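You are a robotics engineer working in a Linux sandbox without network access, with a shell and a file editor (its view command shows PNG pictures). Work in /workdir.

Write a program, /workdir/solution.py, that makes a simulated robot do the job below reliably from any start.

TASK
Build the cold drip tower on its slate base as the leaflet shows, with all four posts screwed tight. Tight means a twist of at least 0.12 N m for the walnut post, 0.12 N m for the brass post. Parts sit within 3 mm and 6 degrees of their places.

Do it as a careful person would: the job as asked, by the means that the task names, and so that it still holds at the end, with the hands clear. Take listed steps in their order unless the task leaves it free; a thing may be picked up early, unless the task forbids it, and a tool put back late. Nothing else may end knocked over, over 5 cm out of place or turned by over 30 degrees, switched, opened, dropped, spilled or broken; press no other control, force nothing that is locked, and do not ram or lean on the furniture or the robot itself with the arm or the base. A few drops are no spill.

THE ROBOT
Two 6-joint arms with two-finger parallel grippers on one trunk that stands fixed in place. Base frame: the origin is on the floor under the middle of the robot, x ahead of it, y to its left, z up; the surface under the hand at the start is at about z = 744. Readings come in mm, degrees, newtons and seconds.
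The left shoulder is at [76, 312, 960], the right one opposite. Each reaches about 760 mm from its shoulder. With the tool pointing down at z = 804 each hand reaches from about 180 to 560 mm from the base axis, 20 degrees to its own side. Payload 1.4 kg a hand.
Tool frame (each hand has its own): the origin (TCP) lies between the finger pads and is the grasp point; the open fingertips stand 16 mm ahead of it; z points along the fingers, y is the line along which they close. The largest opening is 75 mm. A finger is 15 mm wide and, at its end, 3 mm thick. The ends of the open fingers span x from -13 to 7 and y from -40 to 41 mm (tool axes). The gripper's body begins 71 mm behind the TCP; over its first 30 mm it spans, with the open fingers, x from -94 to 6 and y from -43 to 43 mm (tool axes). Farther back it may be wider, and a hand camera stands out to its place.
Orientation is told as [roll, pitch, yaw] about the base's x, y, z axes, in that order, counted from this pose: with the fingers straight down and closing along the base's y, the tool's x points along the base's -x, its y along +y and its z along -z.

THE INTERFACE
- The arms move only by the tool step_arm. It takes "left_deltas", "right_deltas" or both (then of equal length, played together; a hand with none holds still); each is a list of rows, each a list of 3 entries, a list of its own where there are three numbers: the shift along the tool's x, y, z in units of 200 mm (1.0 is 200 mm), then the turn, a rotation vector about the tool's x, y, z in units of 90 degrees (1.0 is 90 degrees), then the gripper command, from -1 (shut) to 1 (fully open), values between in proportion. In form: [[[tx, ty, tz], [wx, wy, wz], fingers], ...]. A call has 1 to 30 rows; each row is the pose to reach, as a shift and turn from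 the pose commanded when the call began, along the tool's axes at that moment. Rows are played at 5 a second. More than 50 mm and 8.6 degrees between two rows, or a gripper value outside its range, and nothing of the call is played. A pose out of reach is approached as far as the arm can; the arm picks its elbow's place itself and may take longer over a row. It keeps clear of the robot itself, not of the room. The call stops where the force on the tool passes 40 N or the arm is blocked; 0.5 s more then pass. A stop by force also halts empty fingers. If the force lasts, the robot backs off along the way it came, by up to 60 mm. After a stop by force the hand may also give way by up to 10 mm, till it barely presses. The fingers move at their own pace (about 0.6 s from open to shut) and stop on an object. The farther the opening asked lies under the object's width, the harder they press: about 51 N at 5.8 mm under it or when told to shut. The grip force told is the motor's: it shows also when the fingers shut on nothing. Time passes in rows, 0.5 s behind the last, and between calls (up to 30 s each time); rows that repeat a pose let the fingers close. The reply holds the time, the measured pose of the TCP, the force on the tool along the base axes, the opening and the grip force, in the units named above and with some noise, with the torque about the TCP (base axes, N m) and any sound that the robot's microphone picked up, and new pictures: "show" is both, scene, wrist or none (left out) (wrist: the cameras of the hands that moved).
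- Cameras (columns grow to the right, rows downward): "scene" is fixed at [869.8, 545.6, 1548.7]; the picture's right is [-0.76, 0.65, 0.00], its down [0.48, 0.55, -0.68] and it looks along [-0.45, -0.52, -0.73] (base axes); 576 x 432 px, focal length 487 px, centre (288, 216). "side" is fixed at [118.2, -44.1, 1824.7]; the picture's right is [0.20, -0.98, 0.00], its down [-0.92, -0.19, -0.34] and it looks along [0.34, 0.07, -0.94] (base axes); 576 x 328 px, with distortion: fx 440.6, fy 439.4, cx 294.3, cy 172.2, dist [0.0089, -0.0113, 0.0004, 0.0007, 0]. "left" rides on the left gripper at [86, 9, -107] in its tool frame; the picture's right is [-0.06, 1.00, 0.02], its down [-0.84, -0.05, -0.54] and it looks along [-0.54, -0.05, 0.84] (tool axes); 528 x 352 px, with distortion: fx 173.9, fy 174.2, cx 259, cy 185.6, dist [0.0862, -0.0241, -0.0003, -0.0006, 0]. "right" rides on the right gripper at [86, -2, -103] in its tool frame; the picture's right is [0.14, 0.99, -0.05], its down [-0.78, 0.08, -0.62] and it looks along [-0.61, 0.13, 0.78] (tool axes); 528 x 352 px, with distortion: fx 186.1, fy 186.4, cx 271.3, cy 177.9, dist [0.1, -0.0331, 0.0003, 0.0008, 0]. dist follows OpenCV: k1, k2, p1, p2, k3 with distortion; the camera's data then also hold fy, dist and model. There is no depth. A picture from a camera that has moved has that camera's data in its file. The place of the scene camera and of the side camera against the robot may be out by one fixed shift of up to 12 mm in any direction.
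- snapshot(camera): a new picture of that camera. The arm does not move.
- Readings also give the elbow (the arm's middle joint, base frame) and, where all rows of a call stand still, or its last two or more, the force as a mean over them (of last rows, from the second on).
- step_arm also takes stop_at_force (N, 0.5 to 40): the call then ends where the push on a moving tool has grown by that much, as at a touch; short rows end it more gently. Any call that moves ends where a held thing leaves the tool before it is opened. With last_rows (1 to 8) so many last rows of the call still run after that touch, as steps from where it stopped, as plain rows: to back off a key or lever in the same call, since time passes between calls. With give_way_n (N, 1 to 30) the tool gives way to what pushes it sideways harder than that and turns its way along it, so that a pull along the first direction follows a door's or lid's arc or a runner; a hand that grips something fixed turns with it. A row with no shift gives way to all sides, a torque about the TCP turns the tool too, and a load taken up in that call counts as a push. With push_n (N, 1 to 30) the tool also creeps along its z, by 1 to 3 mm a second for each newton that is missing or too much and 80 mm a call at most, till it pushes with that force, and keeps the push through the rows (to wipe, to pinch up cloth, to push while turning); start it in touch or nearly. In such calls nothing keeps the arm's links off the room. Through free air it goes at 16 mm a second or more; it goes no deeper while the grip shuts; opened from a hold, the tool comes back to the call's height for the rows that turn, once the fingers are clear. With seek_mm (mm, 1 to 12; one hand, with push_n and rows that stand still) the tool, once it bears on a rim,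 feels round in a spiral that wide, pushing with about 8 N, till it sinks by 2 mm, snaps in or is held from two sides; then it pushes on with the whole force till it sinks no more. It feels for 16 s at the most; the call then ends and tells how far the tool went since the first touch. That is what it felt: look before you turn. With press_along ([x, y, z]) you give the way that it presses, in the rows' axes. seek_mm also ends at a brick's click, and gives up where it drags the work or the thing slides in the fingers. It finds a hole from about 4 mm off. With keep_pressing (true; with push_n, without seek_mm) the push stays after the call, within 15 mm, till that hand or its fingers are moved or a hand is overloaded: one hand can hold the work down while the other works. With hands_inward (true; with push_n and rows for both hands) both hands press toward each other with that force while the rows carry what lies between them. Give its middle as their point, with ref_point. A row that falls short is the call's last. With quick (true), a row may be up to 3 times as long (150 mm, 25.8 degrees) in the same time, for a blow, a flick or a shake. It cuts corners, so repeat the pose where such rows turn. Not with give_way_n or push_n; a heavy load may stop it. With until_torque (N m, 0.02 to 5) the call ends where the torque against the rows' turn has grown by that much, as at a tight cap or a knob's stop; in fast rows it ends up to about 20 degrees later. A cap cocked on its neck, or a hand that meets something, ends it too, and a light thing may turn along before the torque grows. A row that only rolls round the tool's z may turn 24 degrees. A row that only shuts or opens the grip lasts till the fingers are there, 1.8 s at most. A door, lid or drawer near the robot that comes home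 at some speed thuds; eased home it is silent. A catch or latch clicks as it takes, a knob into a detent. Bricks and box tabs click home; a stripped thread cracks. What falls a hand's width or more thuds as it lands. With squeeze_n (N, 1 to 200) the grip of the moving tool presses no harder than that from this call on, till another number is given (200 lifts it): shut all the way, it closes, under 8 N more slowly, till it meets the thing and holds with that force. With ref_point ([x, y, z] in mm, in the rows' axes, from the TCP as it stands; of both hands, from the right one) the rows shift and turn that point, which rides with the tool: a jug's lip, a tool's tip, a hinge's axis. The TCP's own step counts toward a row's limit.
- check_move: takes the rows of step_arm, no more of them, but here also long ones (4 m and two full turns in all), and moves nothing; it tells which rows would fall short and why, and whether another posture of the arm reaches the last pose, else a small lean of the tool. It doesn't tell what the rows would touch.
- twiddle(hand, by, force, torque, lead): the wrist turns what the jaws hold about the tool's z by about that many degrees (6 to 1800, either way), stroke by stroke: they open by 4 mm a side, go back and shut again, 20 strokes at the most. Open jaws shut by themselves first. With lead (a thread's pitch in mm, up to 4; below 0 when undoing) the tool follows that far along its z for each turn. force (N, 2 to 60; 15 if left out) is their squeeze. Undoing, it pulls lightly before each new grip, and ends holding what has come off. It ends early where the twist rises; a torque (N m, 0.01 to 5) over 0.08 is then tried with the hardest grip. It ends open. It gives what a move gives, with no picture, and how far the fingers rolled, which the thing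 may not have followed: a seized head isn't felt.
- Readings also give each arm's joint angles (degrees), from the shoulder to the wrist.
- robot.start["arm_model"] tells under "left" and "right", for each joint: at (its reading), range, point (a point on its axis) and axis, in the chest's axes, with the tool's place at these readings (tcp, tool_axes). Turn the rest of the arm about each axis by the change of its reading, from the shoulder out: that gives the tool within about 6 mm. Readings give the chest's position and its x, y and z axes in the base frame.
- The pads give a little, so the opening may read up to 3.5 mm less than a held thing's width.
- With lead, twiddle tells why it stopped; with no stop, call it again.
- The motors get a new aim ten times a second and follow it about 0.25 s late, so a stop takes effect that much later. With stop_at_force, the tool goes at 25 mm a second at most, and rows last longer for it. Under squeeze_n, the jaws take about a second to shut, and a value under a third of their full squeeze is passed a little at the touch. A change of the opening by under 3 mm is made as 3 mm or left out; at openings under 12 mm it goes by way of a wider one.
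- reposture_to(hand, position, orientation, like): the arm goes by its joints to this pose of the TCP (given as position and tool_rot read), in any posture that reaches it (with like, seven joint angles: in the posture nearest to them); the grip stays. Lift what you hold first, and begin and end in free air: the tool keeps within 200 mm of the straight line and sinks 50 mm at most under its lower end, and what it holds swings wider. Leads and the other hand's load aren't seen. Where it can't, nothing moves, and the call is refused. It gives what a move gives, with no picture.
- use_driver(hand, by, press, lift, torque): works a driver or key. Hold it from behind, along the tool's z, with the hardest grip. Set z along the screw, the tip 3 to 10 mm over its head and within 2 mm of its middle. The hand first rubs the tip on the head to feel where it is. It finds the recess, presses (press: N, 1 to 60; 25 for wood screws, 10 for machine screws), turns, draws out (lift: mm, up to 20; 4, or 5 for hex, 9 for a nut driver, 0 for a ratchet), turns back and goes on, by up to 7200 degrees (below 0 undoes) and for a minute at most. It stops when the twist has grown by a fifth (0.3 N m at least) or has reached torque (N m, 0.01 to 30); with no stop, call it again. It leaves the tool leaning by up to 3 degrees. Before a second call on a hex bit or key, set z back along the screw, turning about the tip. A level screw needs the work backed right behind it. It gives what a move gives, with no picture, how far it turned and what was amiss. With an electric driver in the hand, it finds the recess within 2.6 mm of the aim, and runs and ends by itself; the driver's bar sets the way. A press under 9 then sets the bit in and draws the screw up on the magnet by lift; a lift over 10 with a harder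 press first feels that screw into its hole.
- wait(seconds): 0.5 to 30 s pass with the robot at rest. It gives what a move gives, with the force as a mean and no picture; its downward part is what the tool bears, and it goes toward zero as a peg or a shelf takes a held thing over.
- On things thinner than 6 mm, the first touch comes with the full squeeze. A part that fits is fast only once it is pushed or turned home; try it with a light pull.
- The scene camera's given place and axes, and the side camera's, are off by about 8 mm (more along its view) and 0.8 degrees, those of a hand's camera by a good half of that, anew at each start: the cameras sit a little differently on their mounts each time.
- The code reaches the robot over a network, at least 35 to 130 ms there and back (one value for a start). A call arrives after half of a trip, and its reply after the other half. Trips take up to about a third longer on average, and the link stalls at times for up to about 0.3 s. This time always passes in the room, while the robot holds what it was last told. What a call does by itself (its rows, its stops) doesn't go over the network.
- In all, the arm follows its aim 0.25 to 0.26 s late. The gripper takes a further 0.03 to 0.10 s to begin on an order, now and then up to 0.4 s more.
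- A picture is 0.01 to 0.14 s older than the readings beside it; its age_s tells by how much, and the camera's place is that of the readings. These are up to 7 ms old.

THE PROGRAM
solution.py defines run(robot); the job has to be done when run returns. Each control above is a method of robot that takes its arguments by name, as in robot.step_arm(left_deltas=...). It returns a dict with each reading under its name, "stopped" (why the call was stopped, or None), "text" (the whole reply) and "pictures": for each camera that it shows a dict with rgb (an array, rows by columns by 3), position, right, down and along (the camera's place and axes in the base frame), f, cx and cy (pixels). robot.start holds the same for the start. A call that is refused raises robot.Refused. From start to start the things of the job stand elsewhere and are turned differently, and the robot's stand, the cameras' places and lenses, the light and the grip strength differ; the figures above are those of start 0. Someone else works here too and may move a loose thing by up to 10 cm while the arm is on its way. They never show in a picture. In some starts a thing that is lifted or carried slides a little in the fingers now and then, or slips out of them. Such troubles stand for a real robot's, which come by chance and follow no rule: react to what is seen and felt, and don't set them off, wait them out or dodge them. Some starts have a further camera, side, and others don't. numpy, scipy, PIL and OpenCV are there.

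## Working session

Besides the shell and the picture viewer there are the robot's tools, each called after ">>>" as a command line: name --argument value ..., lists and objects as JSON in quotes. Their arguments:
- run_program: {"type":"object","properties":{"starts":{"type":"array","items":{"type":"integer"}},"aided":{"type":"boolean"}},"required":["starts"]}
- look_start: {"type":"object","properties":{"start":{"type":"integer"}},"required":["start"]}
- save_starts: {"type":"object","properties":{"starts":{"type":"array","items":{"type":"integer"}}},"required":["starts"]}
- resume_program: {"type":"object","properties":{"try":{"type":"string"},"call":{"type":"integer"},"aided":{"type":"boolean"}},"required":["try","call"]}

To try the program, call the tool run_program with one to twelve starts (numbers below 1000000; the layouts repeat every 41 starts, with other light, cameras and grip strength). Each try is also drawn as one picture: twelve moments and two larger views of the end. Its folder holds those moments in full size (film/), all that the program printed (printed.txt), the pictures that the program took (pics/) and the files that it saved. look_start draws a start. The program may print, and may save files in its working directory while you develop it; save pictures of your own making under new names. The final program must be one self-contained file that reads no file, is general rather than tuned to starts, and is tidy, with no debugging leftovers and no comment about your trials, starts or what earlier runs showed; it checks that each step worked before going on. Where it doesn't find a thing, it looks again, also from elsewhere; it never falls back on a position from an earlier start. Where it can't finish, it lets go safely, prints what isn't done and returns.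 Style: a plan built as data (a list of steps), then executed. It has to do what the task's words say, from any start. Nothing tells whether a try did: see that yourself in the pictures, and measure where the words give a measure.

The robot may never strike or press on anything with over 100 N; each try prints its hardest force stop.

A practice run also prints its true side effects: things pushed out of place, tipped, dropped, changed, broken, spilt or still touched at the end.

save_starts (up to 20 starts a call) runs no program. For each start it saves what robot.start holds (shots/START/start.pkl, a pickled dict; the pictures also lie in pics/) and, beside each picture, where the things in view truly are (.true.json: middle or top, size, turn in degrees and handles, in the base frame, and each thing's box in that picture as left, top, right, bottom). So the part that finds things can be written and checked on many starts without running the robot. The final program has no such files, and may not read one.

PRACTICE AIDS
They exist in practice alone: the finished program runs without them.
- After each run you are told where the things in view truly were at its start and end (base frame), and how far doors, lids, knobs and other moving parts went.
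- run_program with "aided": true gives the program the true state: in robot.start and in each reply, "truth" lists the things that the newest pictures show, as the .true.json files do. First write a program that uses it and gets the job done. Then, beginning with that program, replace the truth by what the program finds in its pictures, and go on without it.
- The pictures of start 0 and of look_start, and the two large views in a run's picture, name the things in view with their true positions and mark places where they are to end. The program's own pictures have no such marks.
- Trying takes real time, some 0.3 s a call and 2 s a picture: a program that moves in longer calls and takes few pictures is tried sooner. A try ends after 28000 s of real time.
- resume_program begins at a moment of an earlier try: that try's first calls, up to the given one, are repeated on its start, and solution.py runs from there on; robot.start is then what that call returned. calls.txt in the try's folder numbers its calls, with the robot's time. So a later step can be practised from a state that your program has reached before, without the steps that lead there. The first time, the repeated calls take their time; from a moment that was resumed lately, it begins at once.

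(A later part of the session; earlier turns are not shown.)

```bash
cd /workdir && cat src/c_vision.py
```

```text
# ---------------------------------------------------------------- pictures

ROBOT_SOLIDS = np.array([block((-160, -435, 0), (162, 435, 850)), block((-60, -60, 0), (60, 60, 1800))])


@dataclass
class Posture:
    """An arm's readings, and what turns them into true joint angles."""
    joints: np.ndarray
    opening: float
    terms: np.ndarray
    slack: np.ndarray


def error_terms(joints, command):
    """What each joint's error is made of: an offset, sag and play under its load, and backlash."""
    load = gravity_torques(joints)
    terms = [np.ones(6), load, np.tanh(load / 0.05), np.tanh((command - joints) / 0.4)]
    return np.hstack([np.diag(term) for term in terms])


def posture_of(hand, reply, command):
    joints = read_joints(hand, reply)
    return Posture(joints, reply[hand + "_gripper_width"], error_terms(joints, command), np.zeros(6))


TERM_SPREAD = np.array([[0.6, 0.9, 1.0, 3.0, 2.0, 2.5], [0.01, 0.07, 0.13, 0.45, 0.6, 0.5],
                        [0.01, 0.1, 0.1, 0.2, 0.2, 0.1], [0.2, 0.05, 0.05, 0.1, 0.15, 0.2]]).ravel()
MOUNT_SPREAD = np.array([2.7, 2.7, 5.3, 0.3, 0.3, 0.3])
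STAND_SPREAD = np.array([10.0, 3.5, 4.5, 0.25, 0.4, 0.1])
STAND_PITCH = -0.75
SLACK_SPREAD = np.array([0.1, 0.1, 0.1, 0.15, 0.15, 0.15])


class View:
    """A picture from a hand camera, with the postures of both arms at that time."""

    def __init__(self, hand, picture, postures):
        self.hand, self.postures, self.posture = hand, postures, postures[hand]
        self.rgb = np.asarray(picture["rgb"], np.uint8)
        self.smooth = cv2.GaussianBlur(self.rgb.astype(np.float32), (0, 0), 0.6)
        self.size = np.array(self.rgb.shape[1::-1])
        self.focus = np.array([picture["f"], picture.get("fy", picture["f"])])
        self.centre = np.array([picture["cx"], picture["cy"]]) - 0.5
        self.lens = np.array(picture.get("dist", np.zeros(5)), float)
        r2 = np.linspace(0, 3, 100) ** 2
        rising = 1 + 3 * self.lens[0] * r2 + 5 * self.lens[1] * r2 ** 2 > 0.5
        self.field = r2[np.cumprod(rising) > 0][-1]
        self.pose = np.eye(4)
        self.free = np.ones(self.rgb.shape[:2], np.uint8)

    @property
    def eye(self):
        return self.pose[:3, 3]

    def project(self, points):
        """Pixels of the points, and whether they fall inside the picture."""
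        local = (points - self.eye) @ self.pose[:3, :3]
        depth = np.maximum(local[..., 2], 1e-3)
        x, y = local[..., 0] / depth, local[..., 1] / depth
        r2 = x * x + y * y
        ahead = r2 < self.field
        r2 = np.minimum(r2, self.field)
        k1, k2, p1, p2 = self.lens[:4]
        gain = 1 + r2 * (k1 + k2 * r2) + 2 * (p1 * y + p2 * x) * ahead
        pixels = np.stack([x * gain + p2 * r2, y * gain + p1 * r2], axis=-1) * self.focus + self.centre
        return pixels, ahead & np.all((pixels > 2) & (pixels < self.size - 3), axis=-1)

    def rays(self, pixels):
        """Directions of the pixels in the camera's frame."""
        flat = ((pixels - self.centre) / self.focus).reshape(-1, 1, 2)
        flat = cv2.undistortPointsIter(flat, np.eye(3), self.lens, None, None, (3, 30, 1e-7))
        return unit(np.c_[flat[:, 0], np.ones(len(flat))])

    def lookup(self, image, pixels):
        index = np.clip(np.rint(pixels), 0, self.size - 1).astype(int)
        return image[index[..., 1], index[..., 0]]

    def sees(self, points):
        pixels, inside = self.project(points)
        return pixels, inside & (self.lookup(self.free, pixels) > 0)

    def colours(self, pixels):
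        spots = pixels.reshape(len(pixels), -1, 2).astype(np.float32)
        found = cv2.remap(self.smooth, spots, None, cv2.INTER_CUBIC, borderMode=cv2.BORDER_REPLICATE)
        return found.reshape(pixels.shape[:-1] + (3,))

    def mask_gripper(self, tool, margin):
        self.free[:] = 1
        for corners in gripper_hulls(self.posture.opening):
            pixels = np.clip(self.project(placed(tool, corners))[0], -3000, 3000)
            cv2.fillConvexPoly(self.free, cv2.convexHull(np.rint(pixels).astype(np.int32)), 0)
        self.free = cv2.erode(self.free, np.ones((2 * margin + 1,) * 2, np.uint8))

    def trace(self, samples):
        """Edge samples in the picture: pixels, outward normals, length per mm, and trust."""
        points = samples[..., 0, :]
        pixels = self.project(points)[0]
        along, first, second = ((self.project(points + 0.1 * samples[..., k, :])[0] - pixels) * 10
                                for k in (1, 2, 3))
        normals = unit(along)[..., ::-1] * (1, -1)
        first, second = np.sum(first * normals, axis=-1), np.sum(second * normals, axis=-1)
        normals *= np.where(first + second > 0, -1, 1)[..., None]
        border = first * second > 0
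        narrow = np.minimum(np.abs(first), np.abs(second))
        broad = np.maximum(np.abs(first), np.abs(second))
        trust = np.where(border, np.clip(broad / 4, 0.2, 1), 0.6 * np.clip(narrow - 3, 0, 1))
        return pixels, normals, norm(along), trust, border


class Sighting:
    """The edges that a view shows near the expected outline of one thing."""

    PEAKS = 4
    NOISE = 0.55

    def __init__(self, view, samples, spacing, origin, links, covariance, least_reach):
        pixels, normals, stretch, trust, border = view.trace(samples)
        keep = trust > 0.1
        self.pixels, self.normals, self.points = pixels[keep], normals[keep], samples[keep, 0]
        self.border = border[keep]
        self.trust = (trust * np.minimum(stretch * spacing / 2.5, 1))[keep]
        gradient = np.stack([np.sum((view.project(self.points + 0.1 * axis)[0] - self.pixels) * self.normals, axis=1)
                             for axis in np.eye(3)], axis=1) * 10
        arms = self.points - origin
        self.slopes = np.c_[gradient, np.cross(arms, gradient) * RAD, np.sum(arms * gradient, axis=1) / 100,
                            self.normals, self.border]
        self.view, self.links = view, links
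        own = self.slopes[:, :7]
        doubt = np.sqrt(np.sum(own @ (links @ covariance @ links.T) * own, axis=1))
        self.doubt = max(np.percentile(doubt, 80) if keep.any() else 0, least_reach)
        self.moved = np.zeros(len(own))
        self.looseness = 0.2 + 0.3 * min(self.doubt, 3)
        self.support = 0.0

    def search(self):
        """Find the strongest edges across the outline and slide the outline onto them."""
        reach = min(np.ceil(2.5 * self.doubt + 2), 14)
        steps = np.arange(-reach - 1, reach + 1.1, 0.5)
        sideways = self.normals[:, ::-1] * (1, -1)
        grid = (self.pixels[:, None, None] + self.normals[:, None, None] * steps[:, None, None]
                + sideways[:, None, None] * np.array([-1.2, 0, 1.2])[:, None])
        strip = self.view.colours(grid)
        line = strip.mean(axis=2)
        rise = norm(line[:, 2:] - line[:, :-2])
        slant = norm(strip[:, 1:-1, 2] - strip[:, 1:-1, 0]) / 2.4
        before, here, after = rise[:, :-2], rise[:, 1:-1], rise[:, 2:]
        strength = here ** 2 / (here ** 2 + 16) / (1 + (2.2 * slant[:, 1:-1] / (here + 1)) ** 4)
        strength *= here / (cv2.dilate(rise, np.ones((1, 13), np.uint8))[:, 1:-1] + 1e-6)
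        strength *= (here > before) & (here >= after)
        place = steps[2:-2] + 0.25 * (after - before) / np.maximum(2 * here - before - after, 1e-6)
        best = np.argsort(-strength, axis=1)[:, :self.PEAKS]
        self.strengths = np.take_along_axis(strength, best, axis=1)
        self.offsets = np.clip(np.take_along_axis(place, best, axis=1), -20, 20)
        if self.doubt > 0.7:
            span = np.arange(-reach + 2, reach - 1.9)
            slides = np.array(list(product(span, span)))
            fit = self._matches(slides @ self.normals.T, 1.0).max(axis=-1) @ self.trust / self.trust.sum()
            self.moved = self.normals @ slides[np.argmax(fit - 0.015 * norm(slides) ** 2 / self.doubt ** 2)]

    def _matches(self, moved, width):
        return self.strengths * np.exp(-0.5 * ((self.offsets - moved[..., None]) / width) ** 2)

    def equations(self, width):
        """Normal equations for the state, with this picture's own small shift and blur taken out."""
        matches = self._matches(self.moved, width)
        total = matches.sum(axis=1) + 1e-9
        aims = np.sum(matches * self.offsets, axis=1) / total
        weighted = self.slopes.T * (self.trust * total / (total + 0.15) / self.NOISE ** 2)
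        matrix, vector = weighted @ self.slopes, weighted @ aims
        own = matrix[7:, 7:] + np.diag(np.array([self.looseness, self.looseness, 0.15]) ** -2)
        self.own = np.linalg.solve(own, np.c_[matrix[7:, :7], vector[7:]])
        reduced = np.c_[matrix[:7, :7], vector[:7]] - matrix[:7, 7:] @ self.own
        return reduced[:, :7], reduced[:, 7]

    def follow(self, step):
        change = self.links @ step
        own = self.own[:, 7] - self.own[:, :7] @ change
        self.moved = self.slopes @ np.r_[change, own]
        self.looseness = np.sqrt(0.12 ** 2 + 0.35 * own[:2] @ own[:2])
        matches = self._matches(self.slopes[:, :7] @ change, 0.9).max(axis=1)
        weights = self.trust * np.where(self.border, 1, 0.3)
        self.support = np.minimum(1.5 * matches, 1) @ weights / weights.sum()


# ------------------------------------------------------------- world model

HELD_DRIFT = np.array([0.4, 0.25, 0.4, 0.2, 0.4, 0.2])
BUILT_DRIFT = np.array([0.12, 0.12, 0.08, 0.03, 0.03, 0.05])
LOOSE_DRIFT = np.array([0.5, 0.5, 0.02, 0.005, 0.005, 0.3])


@dataclass(eq=False)
class Thing:
    """A part; its pose is in the frame of the hand that holds it, or of the thing it is built on."""
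    shape: Shape
    pose: np.ndarray
    slot: slice
    holder: str = None
    parent: "Thing" = None
    seat: "Seat" = None


@dataclass
class Seat:
    """Where a part is to stand: a pose on each of its supports.

    The part enters its fit at the height `entry` over that place, is free of
    everything at `clear`, and may be let go at `drop`.
    """
    supports: list
    pose: np.ndarray
    entry: float = 0.0
    clear: float = 0.0
    drop: float = 0.0


class World:
    """One joint estimate of the arms' errors, the cameras' mounts, the parts' scale and poses."""

    ARM = len(TERM_SPREAD)
    SCALE = 0

    def __init__(self, start):
        self.scale = 1.0
        self.base = self.top = self.bare = self.clutter = self.pegs = None
        self.things, self.phantoms = [], []
        self.greys = {}
        self.covariance = np.array([[2.5 ** 2]])
        self.errors, self.stands, self.mounts = {}, {}, {}
        self.error_slots, self.stand_slots, self.mount_slots = {}, {}, {}
        for hand in SIDE:
            picture = start["pictures"][hand]
            camera = shift(picture["position"])
            axes = np.transpose([picture["right"], picture["down"], picture["along"]])
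            camera[:3, :3] = Rotation.from_matrix(axes).as_matrix()
            self.mounts[hand] = inverse(read_pose(hand, start)) @ camera
            self.errors[hand] = np.zeros(self.ARM)
            self.stands[hand] = STANDS[hand] @ turn(EY, STAND_PITCH)
            self.error_slots[hand] = self._new_slot(TERM_SPREAD)
            self.stand_slots[hand] = self._new_slot(STAND_SPREAD)
            self.mount_slots[hand] = self._new_slot(MOUNT_SPREAD, attitude_of(self.mounts[hand]))

    @property
    def table(self):
        return self.base.pose[2, 3]

    def _new_slot(self, spread, axes=np.eye(4)):
        slot = slice(len(self.covariance), len(self.covariance) + len(spread))
        self.covariance = np.pad(self.covariance, (0, len(spread)))
        self.loosen(slot, spread, axes)
        return slot

    def loosen(self, slot, spread, axes=np.eye(4)):
        """Add doubt to a slot; for a pose, along and about the axes of a frame set off from its origin."""
        turning = np.eye(len(spread))
        if len(spread) == 6:
            turning = twist_transfer(axes[:3, 3], np.zeros(3)) @ np.kron(np.eye(2), axes[:3, :3])
        self.covariance[slot, slot] += turning @ np.diag(np.square(spread)) @ turning.T

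    def add(self, shape, pose, spread):
        self.things.append(Thing(shape, pose, self._new_slot(spread)))
        return self.things[-1]

    def reset(self, thing, pose, spread, axes=np.eye(4), holder=None, parent=None):
        thing.pose, thing.holder, thing.parent, thing.seat = pose, holder, parent, None
        self.covariance[thing.slot] = 0
        self.covariance[:, thing.slot] = 0
        self.loosen(thing.slot, spread, axes)

    def drift(self, things):
        """Allow for what may have changed since the last pictures."""
        for hand in SIDE:
            self.loosen(self.error_slots[hand], 0.015 * TERM_SPREAD)
        for thing in things:
            self.loosen(thing.slot, HELD_DRIFT if thing.holder else BUILT_DRIFT if thing.parent else LOOSE_DRIFT)

    def true_joints(self, hand, posture):
        return posture.joints + posture.terms @ self.errors[hand] + posture.slack

    def frames(self, hand, posture):
        return link_frames(self.stands[hand], self.true_joints(hand, posture))

    def tool(self, hand, posture):
        return self.frames(hand, posture)[6]

    def carrier(self, thing, postures=None):
        """The frame in which a thing's pose is kept."""
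        if thing.holder:
            return self.tool(thing.holder, postures[thing.holder])
        return self.pose_of(thing.parent, postures) if thing.parent else np.eye(4)

    def pose_of(self, thing, postures=None):
        return self.carrier(thing, postures) @ thing.pose

    def goal(self, seat):
        """The pose of a seat; between two supports it lies along their line."""
        poses = [self.pose_of(support) @ seat.pose for support in seat.supports]
        if len(poses) == 1:
            return aligned(poses[0], rotated(aligned(self.pose_of(seat.supports[0]), EZ), seat.pose[:3, 2]))
        return shift(np.mean(poses, axis=0)[:3, 3]) @ turn(EZ, heading((poses[0] - poses[1])[:3, 3]))

    def solids(self, shape, pose):
        return shape.solids * (1, 1, 1, self.scale) @ inverse(pose)

    def aim(self, view, margin=2):
        """Set the view's camera pose and gripper mask from the present estimate."""
        tool = self.tool(view.hand, view.posture)
        view.pose = tool @ self.mounts[view.hand]
        view.mask_gripper(tool, margin)

    def outline(self, shape, poses, eye, stride):
        """Edge samples of a shape at each pose, in the base frame."""
        eyes = np.einsum("nij,ni->nj", poses[:, :3, :3], eye - poses[:, :3, 3]) / self.scale
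        samples, seen = shape.outline(eyes, stride)
        samples = rotated(poses[:, None], samples) * self.scale
        samples[:, :, 0] += poses[:, None, :3, 3]
        return samples, seen

    def behind_other_arm(self, view, points):
        hand = OTHER[view.hand]
        posture = view.postures[hand]
        balls = arm_balls(self.frames(hand, posture), hand_balls(posture.opening, self.mounts[hand]))
        centres, spots = balls[:, :3] - view.eye, points - view.eye
        along = unit(spots) @ centres.T
        crossed = norm(centres) ** 2 - along ** 2 < (balls[:, 3] + 3) ** 2
        return np.any(crossed & (along > 0) & (along < norm(spots)[..., None] + 3), axis=-1)


class Adjustment:
    """Least-squares update of the world model from a set of views."""

    def __init__(self, world, views):
        self.world, self.views = world, views
        self.postures = list({id(p): p for view in views for hand, p in view.postures.items()
                              if hand == view.hand or any(t.holder == hand for t in world.things)}.values())
        self.known = len(world.covariance)
        self.covariance = np.pad(world.covariance, (0, 6 * len(self.postures)))
        self.covariance[self.known:, self.known:] = np.diag(np.tile(SLACK_SPREAD ** 2, len(self.postures)))
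        self.prior = self.information = np.linalg.inv(self.covariance)
        self.gone = np.concatenate([np.zeros(self.known)] + [p.slack for p in self.postures])
        self.before = [(world, name, copy(getattr(world, name))) for name in ("scale", "errors", "stands", "mounts", "covariance")]
        self.before += [(t, "pose", t.pose) for t in world.things] + [(p, "slack", p.slack) for p in self.postures]

    def undo(self):
        for owner, name, value in self.before:
            setattr(owner, name, copy(value))

    def _slack_slot(self, posture):
        first = self.known + 6 * [id(p) for p in self.postures].index(id(posture))
        return slice(first, first + 6)

    def tool_links(self, hand, posture):
        """How the tool twists about the base's origin as the state changes."""
        frames = self.world.frames(hand, posture)
        slope = twist_transfer(frames[6, :3, 3], np.zeros(3)) @ jacobian(frames)
        links = self.rider_links(np.eye(4), self.world.stands[hand], self.world.stand_slots[hand])
        links[:, self.world.error_slots[hand]] = slope @ posture.terms
        links[:, self._slack_slot(posture)] = slope
        return links

    def rider_links(self, tool, pose, slot):
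        """The same for something whose pose is kept in the tool's frame."""
        links = np.zeros((6, len(self.gone)))
        links[:, slot] = twist_transfer((tool @ pose)[:3, 3], np.zeros(3)) @ np.kron(np.eye(2), tool[:3, :3])
        return links

    def thing_links(self, thing, postures):
        links = self.rider_links(self.world.carrier(thing, postures), thing.pose, thing.slot)
        if thing.holder:
            return links + self.tool_links(thing.holder, postures[thing.holder])
        return links + self.thing_links(thing.parent, postures) if thing.parent else links

    def mount_links(self, view):
        world = self.world
        return self.rider_links(world.tool(view.hand, view.posture), world.mounts[view.hand],
                                world.mount_slots[view.hand])

    def solve(self, terms):
        """The step of the state that best meets the (links, matrix, vector) terms."""
        matrix, vector = self.prior.copy(), -self.prior @ self.gone
        for links, own_matrix, own_vector in terms:
            used = np.flatnonzero(links.any(axis=0))
            links = links[:, used]
            matrix[np.ix_(used, used)] += links.T @ own_matrix @ links
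            vector[used] += links.T @ own_vector
        self.information = matrix
        return np.linalg.solve(matrix, vector)

    def apply(self, step):
        world = self.world
        self.gone += step
        world.scale *= 1 + step[world.SCALE] / 100
        for hand in SIDE:
            world.errors[hand] = world.errors[hand] + step[world.error_slots[hand]]
            world.stands[hand] = twisted(world.stands[hand], step[world.stand_slots[hand]])
            world.mounts[hand] = twisted(world.mounts[hand], step[world.mount_slots[hand]])
        for thing in world.things:
            thing.pose = twisted(thing.pose, step[thing.slot])
        for posture in self.postures:
            posture.slack = posture.slack + step[self._slack_slot(posture)]
        self.covariance = np.linalg.inv(self.information)
        known = self.covariance[:self.known, :self.known]
        world.covariance = (known + known.T) / 2
        for view in self.views:
            world.aim(view)

    def _sighting(self, view, samples, spacing, origin, links, scaled, least_reach):
        links = np.r_[twist_transfer(np.zeros(3), origin) @ links, np.zeros((1, len(self.gone)))]
        links[6, self.world.SCALE] = scaled
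        sighting = Sighting(view, samples, spacing, origin, links, self.covariance, least_reach)
        if sighting.trust.sum() < 3:
            return None
        sighting.search()
        return sighting

    def _finger_sightings(self, view, least_reach):
        tool = self.world.tool(view.hand, view.posture)
        samples = rotated(tool, finger_edges(view.posture.opening))
        samples[:, 0] += tool[:3, 3]
        samples = samples[view.project(samples[:, 0])[1]]
        yield None, self._sighting(view, samples, EDGE_STEP, tool[:3, 3], -self.mount_links(view), 0, least_reach)

    def _thing_sightings(self, view, things, least_reach):
        world = self.world
        camera_links = self.tool_links(view.hand, view.posture) + self.mount_links(view)
        poses = {thing: world.pose_of(thing, view.postures) for thing in world.things}
        middles = {t: placed(poses[t], EZ * t.shape.height / 2) - view.eye for t in world.things}
        sizes = {t: np.arcsin(min(1, 1.1 * np.hypot(t.shape.radius, t.shape.height / 2) / norm(middles[t])))
                 for t in world.things}
        for thing in things:
            pose, distance = poses[thing], norm(middles[thing])
            if distance > 3.4 * view.focus[0] + 100 or middles[thing] @ view.pose[:3, 2] < 0:
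                continue
            stride = max(1, int(2.0 * distance / view.focus[0] / EDGE_STEP))
            samples, seen = world.outline(thing.shape, pose[None], view.eye, stride)
            samples = samples[seen & view.sees(samples[:, :, 0])[1]]
            if len(samples) < 4:
                continue
            blockers = [world.solids(t.shape, poses[t]) for t in world.things
                        if t is not thing and not t.shape.clear
                        and unit(middles[t]) @ unit(middles[thing]) > np.cos(sizes[t] + sizes[thing])]
            samples = samples[~hidden(np.concatenate(blockers + [ROBOT_SOLIDS]), samples[:, 0], view.eye, 0.8)
                              & ~world.behind_other_arm(view, samples[:, 0])]
            links = self.thing_links(thing, view.postures) - camera_links
            yield thing, self._sighting(view, samples, EDGE_STEP * stride, pose[:3, 3], links, 1, least_reach)

    def fit_edges(self, things, fingers=False, rounds=2):
        """Fit the outlines of the things; returns the sightings of each."""
        found = []
        for view in self.views:
            self.world.aim(view)
        for count in range(rounds):
            least_reach = 0.3 if count else 0.6
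            found = [pair for view in self.views for pair in self._thing_sightings(view, things, least_reach)]
            if fingers:
                found += [pair for view in self.views for pair in self._finger_sightings(view, least_reach)]
            found = [(thing, sighting) for thing, sighting in found if sighting]
            for width in (1.0, 0.7, 0.6) if count else (1.8, 1.4, 1.1, 0.9, 0.7):
                step = self.solve((s.links, *s.equations(width)) for _, s in found)
                for _, sighting in found:
                    sighting.follow(step)
            self.apply(step)
        return {thing: [s for t, s in found if t is thing] for thing in things + [None]}

    def fit_features(self, matches):
        """Make matched picture features agree with the cameras' poses."""
        for width in (0.08, 0.05, 0.03, 0.015, 0.008, 0.005, 0.003, 0.003):
            links = {view: twist_transfer(np.zeros(3), view.eye)
                     @ (self.tool_links(view.hand, view.posture) + self.mount_links(view)) for view in self.views}
            terms = []
            for first, second, a, b in matches:
                a, b, line = rotated(first.pose, a), rotated(second.pose, b), first.eye - second.eye
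                normal = np.cross(a, b)
                turn_a, turn_b = np.cross(a, np.cross(b, line)), np.cross(b, np.cross(line, a))
                size = np.hypot(norm(turn_a), norm(turn_b))
                miss = normal @ line / size
                normal -= np.outer(normal @ unit(line), unit(line))
                slopes = np.c_[normal, turn_a * RAD, -normal, turn_b * RAD] / size[:, None]
                weighted = slopes.T / (1 + (miss / width) ** 2) ** 2 / max(width, 0.012) ** 2
                terms.append((np.r_[links[first], links[second]], weighted @ slopes, -weighted @ miss))
            self.apply(self.solve(terms))


def match_features(world, views):
    """Pairs of views with the rays of the features that both show."""
    detector = cv2.SIFT_create(900, contrastThreshold=0.012, enable_precise_upscale=True)
    features = {}
    for view in views:
        world.aim(view, margin=8)
        keys, codes = detector.detectAndCompute(cv2.cvtColor(view.rgb, cv2.COLOR_RGB2GRAY), view.free)
        if len(keys) > 10:
            rays = view.rays(np.array([key.pt for key in keys]))
            spots = placed(view.pose, rays * 2000)
            keep = view.project(spots)[1] & ~world.behind_other_arm(view, spots)
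            if keep.sum() > 10:
                features[view] = rays[keep], np.sqrt(codes / codes.sum(axis=1, keepdims=True))[keep]
    matches = []
    for first, second in combinations(features, 2):
        likeness = features[first][1] @ features[second][1].T
        partner = likeness.argmax(axis=1)
        gaps = 1 + np.partition(-likeness, 1, axis=1)[:, :2]
        good = (gaps[:, 0] < 0.6 * gaps[:, 1]) & (likeness.argmax(axis=0)[partner] == np.arange(len(partner)))
        if good.sum() >= 10 and norm(first.eye - second.eye) > 30:
            matches.append((first, second, features[first][0][good], features[second][0][partner[good]]))
    return matches


def fit_mount(world, views):
    """Locate a camera on its hand by the fingers, which stand still while the background blurs."""
    view = copy(views[0])
    view.smooth = np.mean([other.smooth for other in views], axis=0)
    view.pose = world.mounts[view.hand]
    samples = finger_edges(view.posture.opening)
    across = 1.5 * view.trace(samples)[1]
    span = np.arange(-10, 11)
    shifts = rotated(view.pose, list(product(span, span, 2 * span)))
    pixels, inside = view.project(samples[:, 0] - shifts[:, None])
    rise = np.log((view.colours(pixels + across).sum(axis=-1) + 60) / (view.colours(pixels - across).sum(axis=-1) + 60))
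    adjustment = Adjustment(world, [view])
    step = np.zeros(len(adjustment.gone))
    step[world.mount_slots[view.hand]][:3] = shifts[np.argmax(np.sum(rise * inside, axis=1))]
    adjustment.apply(step)
    return adjustment.fit_edges([], fingers=True, rounds=4)[None][0].support
```

```bash
cd /workdir && cat src/e_motion.py src/f_planning.py src/g_plan.py
```

```text
# ------------------------------------------------------------------ motion

DEAD_BAND = np.array([0.45, 1.3, 1.2, 1.0, 0.75, 0.85])
DRAG = np.array([0.4, 0.9, 0.85, 0.7, 0.7, 0.8])
DROOP = np.array([0, 0.42, 0, 0.25, 0, 0])
SHAKE = DEAD_BAND * (1, 1, -1, 1, 1, 1)
FADING = np.r_[np.linspace(1.6, 0.4, 12), 0]
MOST_ROWS = 30


def tool_pose(place, azimuth, tilt):
    """The tool at a place, with its fingers tilted from straight down toward the azimuth."""
    return shift(place) @ turn(EZ, azimuth) @ turn(EY, 180 - np.asarray(tilt))


def line_between(start, end, count):
    return twisted(start, np.outer(np.arange(1, count + 1) / count, twist_between(start, end)))


def row_sizes(poses):
    """Each step between the poses, as a share of what one row may do."""
    steps = inverse(poses[:-1]) @ poses[1:]
    return np.maximum(norm(steps[:, :3, 3]) / 50, Rotation.from_matrix(steps[:, :3, :3]).magnitude() / RAD / 8.6)


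class Arms:
    """Moves the soft, sticky arms to true poses, and takes their cameras' pictures."""

    def __init__(self, robot, world):
        self.robot, self.world = robot, world
        self.commands = {hand: read_joints(hand, robot.start) for hand in SIDE}
        self.openings = dict.fromkeys(SIDE, FULL_OPENING)
        self.droops = dict.fromkeys(SIDE, DROOP)
        self.postures = {hand: posture_of(hand, robot.start, self.commands[hand]) for hand in SIDE}
        self.reply, self.views, self.adrift = robot.start, {}, set()

    def joints(self, hand):
        return self.world.true_joints(hand, self.postures[hand])

    def tool(self, hand):
        return self.world.tool(hand, self.postures[hand])

    def offsets(self, hand):
        """How much the true joint angles exceed the readings."""
        return self.postures[hand].terms @ self.world.errors[hand]

    def readings_for(self, hand, joints):
        """What the joints read when they truly stand at these angles."""
        errors, slack = self.world.errors[hand], self.postures[hand].slack
        readings = joints - self.offsets(hand)
        return np.array([true - error_terms(near, near) @ errors - slack for true, near in zip(joints, readings)])

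    def move(self, hand, commands, **options):
        """Send joint commands as rows."""
        fingers = float(np.clip(2 * self.openings[hand] / FULL_OPENING - 1, -1, 1))
        way = np.array([self.commands[hand], *commands])
        counts = (row_sizes(forward(STANDS[hand], way)) / 0.95).astype(int)
        commands = np.concatenate([np.linspace(a, b, count + 2)[1:] for a, b, count in zip(way, way[1:], counts)])
        for first in range(0, len(commands), MOST_ROWS):
            part = commands[first:first + MOST_ROWS]
            moves = inverse(forward(STANDS[hand], self.commands[hand])) @ forward(STANDS[hand], part)
            twists = [twist_between(np.eye(4), move) for move in moves]
            rows = [[(twist[:3] / 200).tolist(), (twist[3:] / 90).tolist(), fingers] for twist in twists]
            try:
                self.reply = self.robot.step_arm(**{hand + "_deltas": rows}, **options)
            except self.robot.Refused as refusal:
                raise Failed(f"a move of the {hand} arm was refused: {refusal}") from refusal
            stopped = self.reply["stopped"] or ("out of reach" if "out of reach" in self.reply["text"] else None)
            self.commands[hand] = read_joints(hand, self.reply) if stopped else part[-1]
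            for side, old in list(self.postures.items()):
                self.postures[side] = new = posture_of(side, self.reply, self.commands[side])
                new.slack = old.slack * np.exp(-(norm(new.joints - old.joints) / 25) ** 2)
            if stopped:
                self.adrift.add(hand)
                raise Failed(f"the {hand} arm was stopped: {stopped}")

    def _leading(self, hand, joints):
        """Commands that run ahead of a way through true joint angles by the joints' friction."""
        readings = self.readings_for(hand, joints)
        anchor, pull, commands = self.postures[hand].joints, np.zeros(6), []
        for reading in readings:
            moving = np.abs(reading - anchor) > 0.05
            pull, anchor = np.where(moving, np.sign(reading - anchor), pull), np.where(moving, reading, anchor)
            commands.append(reading + pull * DRAG - self.droops[hand])
        return commands

    def travel(self, hand, corners, pace=0.62):
        """Go through true joint angles, easing in and out."""
        corners = [self.joints(hand), *corners]
        way = np.concatenate([np.linspace(a, b, 40) for a, b in zip(corners, corners[1:])])
        gone = np.r_[0, np.cumsum(row_sizes(forward(STANDS[hand], way)) + 1e-6)]
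        count = int(gone[-1] / pace) + 3
        speeds = np.minimum(np.minimum(np.arange(count), np.arange(count)[::-1]) + 1, 3)
        marks = np.cumsum(speeds) / speeds.sum() * gone[-1]
        commands = self._leading(hand, np.transpose([np.interp(marks, gone, column) for column in way.T]))
        self.move(hand, commands + commands[-1:])

    def follow(self, hand, poses):
        commands = self._leading(hand, backward(self.world.stands[hand], poses))
        self.move(hand, commands + commands[-1:])

    def glide(self, hand, *poses, step=8.0):
        """Go along straight lines through true poses."""
        way = [self.tool(hand)]
        for pose in poses:
            twist = twist_between(way[-1], pose)
            way.extend(line_between(way[-1], pose, int(max(norm(twist[:3]) / step, norm(twist[3:]) / min(step, 7))) + 1))
        self.follow(hand, np.array(way[1:]))

    def _shake(self, hand, goals, sizes):
        """Go through joint readings with a shake that frees the joints from their friction; returns the miss."""
        self.move(hand, goals - self.droops[hand] + np.outer(sizes * np.resize((1, 1, -1, -1), len(sizes)), SHAKE))
        return self.postures[hand].joints - goals[-1]

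    def settle(self, hand, pose, learning=0.0):
        """Come to rest on a nearby pose; in free air the miss tells how the arm droops."""
        miss = self._shake(hand, self.readings_for(hand, backward(self.world.stands[hand], pose[None])), FADING)
        self.droops[hand] = self.droops[hand] + learning * np.clip(miss, -1, 1)
        return miss

    def lower(self, hand, pose, depth, circling=0.0):
        """Sink slowly from a pose, feeling round in a small circle."""
        count = min(21, int(depth * (2 if circling else 1)) + 2)
        sizes = np.r_[np.full(count, FADING[2]), FADING[4:]]
        shares = np.minimum(np.arange(1, len(sizes) + 1) / count, 1)
        offsets = turn(EZ, 52 * np.arange(len(sizes)))[:, :3, 0] * (circling * (shares < 1))[:, None]
        poses = shift(offsets - np.outer(shares * depth, EZ)) @ pose
        self._shake(hand, self.readings_for(hand, backward(self.world.stands[hand], poses)), sizes)

    def resume(self, hand):
        """After a stop, find out what the arm's command is by shaking about it."""
        if hand in self.adrift:
            self.adrift.remove(hand)
            self._shake(hand, [self.commands[hand] + self.droops[hand]], FADING)
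            self.commands[hand] = self.postures[hand].joints - self.droops[hand]

    def grip(self, hand, opening, **options):
        self.openings[hand] = opening
        self.move(hand, [self.postures[hand].joints - self.droops[hand]] * (6 if opening == 0 else 3), **options)
        return self.postures[hand].opening

    def look(self, hand):
        picture = self.robot.snapshot(camera=hand)["pictures"][hand]
        self.views[hand] = view = View(hand, picture, dict(self.postures))
        self.world.aim(view)
        return view
# ---------------------------------------------------------------- planning

TRAVEL_GAP = 18.0
BODY_GAP = 3.0
LIFT = 45.0
BACK = 56.0
APPROACH = 16.0
STROKE_STEP = 8
PICK_SPARE, RELEASE_SPARE = 16.0, 8.0
TILTS = np.r_[-126:-36:12, -36:90:6, 90:140:12]


@dataclass(frozen=True)
class Grip:
    """Where the pads hold a part, its width there, the pads' point along the tool, and the squeeze."""
    height: float
    width: float
    bite: float = 10.0
    squeeze: float = 30.0
    ahead: float = 0.0
    aside: float = 0.0
    cost: float = 0.0

    def opening(self, scale, spare):
        return min(FULL_OPENING, self.width * scale + spare)

    def holds(self, scale, tilts):
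        """The tool's pose in the part's frame, for each tilt."""
        return tool_pose(np.array([self.ahead, self.aside, self.height]) * scale, 0, tilts) @ shift(-EZ * self.bite)


DECK_GRIPS = ([Grip(9.5, 58, squeeze=50, ahead=x, cost=abs(x) / 2) for x in (0, -22, 22)]
              + [Grip(8.5, 10.5, squeeze=50, aside=y, cost=8) for y in (-24, 24)])
GRIPS = {
    COASTER: [Grip(8.5, 57, squeeze=20)],
    WALNUT_POST: [Grip(84, 19.8, 4), Grip(70, 19.8, 11, cost=10)],
    SERVER: [Grip(56, 55.5, 4, 25)],
    LONG_DECK: DECK_GRIPS,
    BRASS_POST: [Grip(87, 18, 4, 50), Grip(70, 18, 11, 50, cost=10)],
    RING: [Grip(15.5, 47.8, squeeze=20)] + [Grip(15.5, 10, squeeze=20, ahead=-1.5, aside=y, cost=3) for y in (-19, 19)],
    AMBER_GLASS: [Grip(54, 54, 4, 25), Grip(60, 54, 8, 25, cost=3)],
    FILTER: [Grip(37.5, 13.6), Grip(35, 13.6, 13, cost=10)],
    SPREADER: [Grip(12.5, 55.8, squeeze=20)],
    SHORT_DECK: DECK_GRIPS,
    BLUE_GLASS: [Grip(60, 54, 4, 25)],
    NOZZLE: [Grip(74.5, 14.8), Grip(72, 14.8, 13, cost=10)],
    COVER: [Grip(22, 14)],
    FINIAL: [Grip(16, 18.3), Grip(14, 18.3, 13, cost=10)],
}


@dataclass
class Grasp:
    """One hand's way to take a part: the tool's way out in the part's frame, and the seat that it leads to."""
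    thing: Thing
    hand: str
    grip: Grip
    way: np.ndarray
    seat: Seat
    merit: float


def way_out(tools, pose, seat):
    """The poses by which each tool lifts a part; out of a deep seat it leans back, which saves reach."""
    if not seat:
        return raised(tools[..., None, :, :], np.linspace(0, LIFT, 3))
    way = raised(tools[..., None, :, :], np.linspace(0, seat.entry + APPROACH - seat.drop, 3))
    if seat.clear > seat.entry:
        foot = shift(pose[:3, 3])
        leaning = foot @ turn(tools[..., None, :3, 1], np.array([-8, -16, -28])) @ inverse(foot) @ tools[..., None, :, :]
        rises = np.linspace(seat.entry, seat.clear, 4)[1:] + APPROACH - seat.drop
        way = np.concatenate([way, raised(leaning, rises)], axis=-3)
    return way


class Planner:
    """Finds grasps, viewpoints and ways that keep the arms clear of everything."""

    def __init__(self, world, arms):
        self.world, self.arms = world, arms
        self.random = np.random.default_rng(1)
        self.whim = 0.0

    def tool_balls(self, hand, opening=None, cargo=()):
        """Spheres over the hand and what it carries, given as (shape, pose in the tool) or as held now."""
        world = self.world
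        if opening is None:
            opening = self.arms.postures[hand].opening
            cargo = [(t.shape, t.pose) for t in world.things if t.holder == hand]
        return np.concatenate([hand_balls(opening, world.mounts[hand])]
                              + [moved_balls(pose, shape.balls() * world.scale) for shape, pose in cargo])

    def balls_at(self, hand, joints, tool_balls=None):
        tool_balls = self.tool_balls(hand) if tool_balls is None else tool_balls
        return arm_balls(link_frames(self.world.stands[hand], joints), tool_balls)

    def gaps(self, balls, ignore=(), other_arm=None, grazing=False):
        """The least distance to any obstacle for each set of spheres; grazing fingers may touch the table."""
        world = self.world
        centres, radii = balls[..., :3].reshape(-1, 3), balls[..., 3].ravel()
        floor = centres[:, 2] - world.table
        gaps = world.clutter.query(centres, distance_upper_bound=100)[0] - 12
        for thing in world.things:
            if not thing.holder and thing not in ignore:
                pose, shape = world.pose_of(thing), thing.shape
                reach = world.scale * (shape.radius + shape.height * np.sin(lean(pose) * RAD)) + 2 * TRAVEL_GAP
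                near = np.flatnonzero(np.abs(centres[:, 1] - pose[1, 3]) < reach + radii)
                near = near[np.abs(centres[near, 0] - pose[0, 3]) < reach + radii[near]]
                distance = shape.distance(placed(inverse(pose), centres[near]) / world.scale) * world.scale
                nearest = floor if shape is BOARD else gaps
                nearest[near] = np.minimum(nearest[near], distance)
        if other_arm is not None:
            for group in (other_arm[other_arm[:, 3] < 15], other_arm[other_arm[:, 3] >= 15]):
                distance, index = cKDTree(group[:, :3]).query(centres, 3, distance_upper_bound=150)
                gaps = np.minimum(gaps, (distance - np.r_[group[:, 3], 0][index]).min(axis=1) - 5)
        floor = np.where(grazing & (floor > radii * 1.5 - 3), np.inf, floor)
        return (np.minimum(gaps, floor) - radii).reshape(balls.shape[:-1]).min(axis=-1)

    def clearance(self, hand, joints, tool_balls, **options):
        """The same for the arm at true joint angles; the robot's body counts both truly and as the joints read."""
        gaps = self.gaps(self.balls_at(hand, joints, tool_balls), **options)
        for angles in (joints, joints - self.arms.offsets(hand)):
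            balls = arm_balls(link_frames(STANDS[hand], angles), tool_balls[:HAND_BALL_COUNT])[..., 3:, :]
            to_body, near = np.full(balls.shape[:-1], np.inf), balls[..., 0] < 250
            to_body[near] = depth_outside(ROBOT_SOLIDS, balls[near, :3]).min(axis=-1) - balls[near, 3]
            gaps = np.minimum(gaps, to_body.min(axis=-1) - BODY_GAP)
        return gaps

    def route(self, hand, goal):
        """Corners of a free way from where the arm is to these true joint angles, or None."""
        stand, start, tool_balls = self.world.stands[hand], self.arms.joints(hand), self.tool_balls(hand)
        other = self.balls_at(OTHER[hand], self.arms.joints(OTHER[hand]))

        def gaps(joints):
            return self.clearance(hand, joints, tool_balls, other_arm=other)

        ends = np.array([start, goal])
        places, end_gaps = forward(stand, ends)[:, :3, 3], gaps(ends)

        def free(a, b, margin):
            way = np.linspace(a, b, int(np.max(np.abs(b - a) / (1.5, 2, 2, 4, 5, 8))) + 3)
            away = norm(forward(stand, way)[:, None, :3, 3] - places)
            needed = np.minimum(margin, np.min(end_gaps - 2 + np.maximum(away - 40, 0) / 8, axis=1))
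            return all(np.all(gaps(way[k::3]) > needed[k::3]) for k in range(3))

        if free(start, goal, TRAVEL_GAP):
            return [goal]
        poses = forward(stand, start + self.random.random((400, 1)).round(1) * (goal - start))
        detours = self.random.normal(size=(400, 6)) * (50, 50, 50, 12, 12, 12) + (-20, 0, 90, 0, -12, 0)
        vias = backward(stand, twisted(poses, detours * self.random.uniform(0.3, 2.5, (400, 1))))
        vias = vias[self.room(hand, vias) > 3]
        vias = vias[np.argsort(norm(vias - start) + norm(vias - goal))]
        vias = vias[gaps(vias) > TRAVEL_GAP + 5]
        vias = vias[::len(vias) // 60 + 1]
        for margin in (TRAVEL_GAP, TRAVEL_GAP / 2):
            firsts, lasts = [], []
            for via in vias:
                first, last = free(start, via, margin), free(via, goal, margin)
                if first and last:
                    return [via, goal]
                firsts, lasts = firsts + [via] * first, lasts + [via] * last
            for first, last in sorted(product(firsts, lasts), key=lambda pair: norm(pair[0] - pair[1]))[:60]:
                if free(first, last, margin):
                    return [first, last, goal]
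        return None

    def room(self, hand, joints):
        """How far the joints are from their ends, both truly and as they read."""
        return np.minimum(joint_room(joints), joint_room(joints - self.arms.offsets(hand)))

    def stances(self, hand, thing, seat, holds, opening):
        """For each hold, the merit and the tool's way out of the best stance at a seat, or where the thing is."""
        world, shape, balls = self.world, thing.shape, self.tool_balls(hand, opening)
        pose = raised(world.goal(seat), seat.drop) if seat else world.pose_of(thing)
        tools = pose @ turn(EZ, np.arange(0, 360, 10 if shape.round else 180)) @ holds[:, None]
        ways = way_out(tools, pose, seat or thing.seat)
        joints = backward(world.stands[hand], np.concatenate([ways, backed(tools[:, :, None], (BACK / 2, BACK))], axis=2))
        room = self.room(hand, joints).min(axis=-1)
        body = moved_balls(holds, balls[2 * len(FINGER_BALLS):]) / world.scale
        apart = np.all(shape.distance(body[..., :3]) > body[..., 3] + 2, axis=1)
        tilts, rolls = heading(-tools[..., 2, [2, 0]]), np.abs(tools[..., 2, 1])
        fit = (room > 2) & (np.abs(tilts) < 96) & (rolls < 0.5) & apart[:, None] & (pose[1, 3] * SIDE[hand] > -260)
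        merits = np.full(room.shape, -np.inf)
        if fit.any():
            gaps = self.clearance(hand, joints[fit], balls, ignore=[thing], grazing=True).min(axis=-1)
            wrist = np.abs(joints[fit][:, 0, 4:]).sum(axis=-1)
            merits[fit] = np.where(gaps > 0.5, -40 / np.clip(gaps, 0.5, 15) - 40 / room[fit] - wrist / 80, -np.inf)
        merits += self.whim * self.random.normal(size=merits.shape) - ((tilts - 15) / 31) ** 2 - 20 * rolls ** 2
        return merits.max(axis=1), ways[np.arange(len(holds)), merits.argmax(axis=1)]

    def all_stances(self, thing, place, spare):
        """The same for each hand and grip, and each tilt."""
        scale = self.world.scale
        return map(np.array, zip(*[self.stances(hand, thing, place, grip.holds(scale, TILTS), grip.opening(scale, spare))
                                   for hand, grip in product(SIDE, GRIPS[thing.shape])]))

    def way_in(self, thing, seat):
        """The tool's poses that bring a held thing down to a seat, or None."""
        opening = self.arms.postures[thing.holder].opening + RELEASE_SPARE / 2
        merits, ways = self.stances(thing.holder, thing, seat, inverse(thing.pose)[None], opening)
        return ways[0, ::-1] if np.isfinite(merits[0]) else None

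    def resting_places(self, thing, lying=False):
        """Some free seats for a part on the table, the boards and the base, or in its holder."""
        world, shape = self.world, thing.shape
        seats = [Seat([t], np.eye(4), HOLDER.height * world.scale) for t in world.things
                 if t.shape is HOLDER and shape is NOZZLE and not lying]
        attitude = lying_attitude(shape, world.scale) if lying else np.eye(4)
        slabs = [t for t in world.things if t.shape in (BASE, BOARD) and not lying]
        for support, height in [(world.base, 0)] + [(t, 2 * t.shape.box[2] * world.scale) for t in slabs]:
            spots = at_height(self.random.uniform((230, -520), (560, 520), (1500, 2)), support.pose[2, 3] + height)
            poses = shift(spots) @ turn(EZ, self.random.uniform(-90, 90, len(spots))) @ attitude
            balls = moved_balls(poses, shape.balls() * world.scale)
            if height:
                extent = np.abs(placed(inverse(support.pose), balls[..., :3])[..., :2])
                free = (extent < support.shape.box[:2] * world.scale - 6).all(axis=(1, 2))
            else:
                free = (on_map(world.bare, balls) > 12).all(axis=1)
            for peg in world.pegs:
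                free &= (norm(balls[..., :2] - peg).min(axis=1) > 12) & (norm(spots[:, :2] - peg) > shape.radius)
            poses, balls = poses[free], balls[free]
            balls[..., 2] += 12
            poses = poses[self.gaps(balls, [thing]) > 9][:24]
            poses = poses[np.argsort(np.abs(poses[:, 1, 3]) * self.random.random(len(poses)))[:12 if lying else 5]]
            seats += [Seat([support], inverse(support.pose) @ pose) for pose in poses]
        return seats

    def grasp(self, thing, seat, spare_seats):
        """The best way to take a part to its seat, or else to a resting place from where that is easier."""
        pose, kinds = self.world.pose_of(thing), list(product(SIDE, GRIPS[thing.shape]))
        costs = np.array([[grip.cost] for _, grip in kinds])
        picks, ways = self.all_stances(thing, None, PICK_SPARE)
        places, _ = self.all_stances(thing, seat, RELEASE_SPARE)
        merits, target = picks + places - costs, seat
        if merits.max() < picks.max() + places.max() - 20:
            rests = spare_seats + self.resting_places(thing) + (self.resting_places(thing, True) if is_lying(pose) else [])
            for rest in rests:
                there, _ = self.all_stances(thing, rest, PICK_SPARE)
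                detour = picks + there - costs + np.max(there + places - costs) - 8 - rest.entry / 4
                if detour.max() > merits.max():
                    merits, target = detour, rest
        best = np.unravel_index(merits.argmax(), merits.shape)
        return Grasp(thing, *kinds[best[0]], inverse(pose) @ ways[best], target, merits[best])

    def sweep(self, post, opening):
        """The hand and its poses about the post's foot, in clockwise order, of the best stroke for screwing."""
        tilts, best = np.arange(-12, 67, 6), (-np.inf,)
        holds = turn(EZ, np.arange(200, -201, -STROKE_STEP)) @ GRIPS[post.shape][0].holds(self.world.scale, tilts)[:, None]
        tools = backed((shift(self.world.pose_of(post)[:3, 3]) @ holds)[:, :, None], (0, BACK))
        for hand in SIDE:
            joints = backward(self.world.stands[hand], tools)
            gaps = self.clearance(hand, joints, self.tool_balls(hand, opening), ignore=[post])
            fit = (self.room(hand, joints) > (5, 2)).all(axis=-1) & (gaps > 7).all(axis=-1)
            for k, row in enumerate(fit):
                ends = np.flatnonzero(np.diff(np.r_[0, row, 0])).reshape(-1, 2)
                for first, last in ends[ends[:, 1] - ends[:, 0] > 5]:
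                    best = max(best, (np.log(last - first) - abs(tilts[k]) / 40, hand, k, first, last))
        if len(best) == 1:
            raise Failed(f"no hand can turn the {post.shape.name}")
        _, hand, k, first, last = best
        return hand, holds[k, first:last]

    def widest_opening(self, thing):
        """How far the hand that holds a thing may open where it is."""
        hand = thing.holder
        openings = np.minimum(self.arms.postures[hand].opening + np.array([PICK_SPARE, 12, RELEASE_SPARE]), FULL_OPENING)
        gaps = [self.clearance(hand, self.arms.joints(hand), self.tool_balls(hand, opening), ignore=[thing], grazing=True)
                for opening in openings]
        return openings[np.argmax(np.array(gaps) > min(3, gaps[-1] - 1))]

    def viewpoint(self, hand, target, other_arm, eyes, steepness, lowest):
        """True joint angles from which the hand's camera sees the target, and not as the given eyes do."""
        world, view, count = self.world, self.arms.views[hand], 12000
        azimuth, elevation, distance, pan, dip = self.random.uniform(
            (0, -5, 135, -45, -5), (360, 85, 380, 45, 50), (count, 5)).T
        ways = (turn(EZ, azimuth) @ turn(EY, elevation))[:, :3, 0]
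        tools = tool_pose(target - ways * distance[:, None], azimuth + pan, 90 - elevation - dip)
        tools = tools @ shift(-world.mounts[hand][:3, 3])
        joints = backward(world.stands[hand], tools)
        surroundings = placed(view.pose @ inverse(tools @ world.mounts[hand]), target + 28 * np.r_[np.eye(3), -np.eye(3)])
        merits = -distance / 50 - np.abs(elevation - steepness) / 20 - norm(joints - self.arms.joints(hand)) / 150
        merits += 6 * np.min([norm(np.cross(ways, unit(target - eye))) for eye in eyes], axis=0, initial=1)
        fit = (self.room(hand, joints) > 3) & view.sees(surroundings)[1].all(axis=1) & (tools[:, 2, 3] > world.table + lowest)
        order = np.argsort(-merits)
        order = order[fit[order]][:400]
        if len(order) == 0:
            return None
        sights = target - ways[order, None] * np.linspace(34, distance[order], 40, axis=1)[..., None]
        good = self.gaps(at_height(sights, 0), [t for t in world.things if t.shape.clear], other_arm) > 1
        good &= self.clearance(hand, joints[order], self.tool_balls(hand), other_arm=other_arm) > TRAVEL_GAP + 6
        return joints[order[good][0]] if good.any() else None
# -------------------------------------------------------------------- plan

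@dataclass(frozen=True)
class Step:
    """Put a part on earlier ones, at x and z in their frames; the other heights are those of a Seat."""
    name: str
    shape: Shape
    on: list
    x: float
    z: float
    entry: float
    clear: float = 0.0
    drop: float = 0.0
    screwed: bool = False


GLASS_FLOOR = 16.0
PLAN = [
    Step("cork coaster", COASTER, ["base"], 0, BASE_TOP, 3.5, drop=4),
    Step("first walnut post", WALNUT_POST, ["base"], WALNUT_X, BASE_TOP, 11, drop=4, screwed=True),
    Step("second walnut post", WALNUT_POST, ["base"], -WALNUT_X, BASE_TOP, 11, drop=4, screwed=True),
    Step("glass server", SERVER, ["cork coaster"], 0, COASTER.height, 0),
    Step("long deck", LONG_DECK, ["first walnut post", "second walnut post"], 0, WALNUT_TOP, 10.5),
    Step("first brass post", BRASS_POST, ["long deck"], BRASS_X, DECK_TOP, 11, drop=4, screwed=True),
    Step("second brass post", BRASS_POST, ["long deck"], -BRASS_X, DECK_TOP, 11, drop=4, screwed=True),
    Step("lower seat ring", RING, ["long deck"], 0, DECK_TOP - 7.5, 7.5, drop=5),
    Step("amber glass", AMBER_GLASS, ["lower seat ring"], 0, RING.height - 13.4, 13.4),
    Step("white filter", FILTER, ["amber glass"], 0, GLASS_FLOOR, AMBER_GLASS.height - GLASS_FLOOR, drop=3),
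    Step("drip spreader", SPREADER, ["amber glass"], 0, AMBER_GLASS.height - 4.2, 4.2, drop=3),
    Step("short deck", SHORT_DECK, ["first brass post", "second brass post"], 0, BRASS_TOP, 23),
    Step("upper seat ring", RING, ["short deck"], 0, DECK_TOP - 7.5, 7.5, drop=5),
    Step("blue glass", BLUE_GLASS, ["upper seat ring"], 0, RING.height - 13.4, 13.4),
    Step("drip nozzle", NOZZLE, ["blue glass"], 0, GLASS_FLOOR - 27, 27, BLUE_GLASS.height - GLASS_FLOOR + 27, drop=17),
    Step("walnut cover", COVER, ["blue glass"], 0, BLUE_GLASS.height - 4.5, 4.5),
    Step("first finial", FINIAL, ["first brass post"], 0, BRASS_TOP + DECK_TOP, 11, drop=3),
    Step("second finial", FINIAL, ["second brass post"], 0, BRASS_TOP + DECK_TOP, 11, drop=3),
]
```

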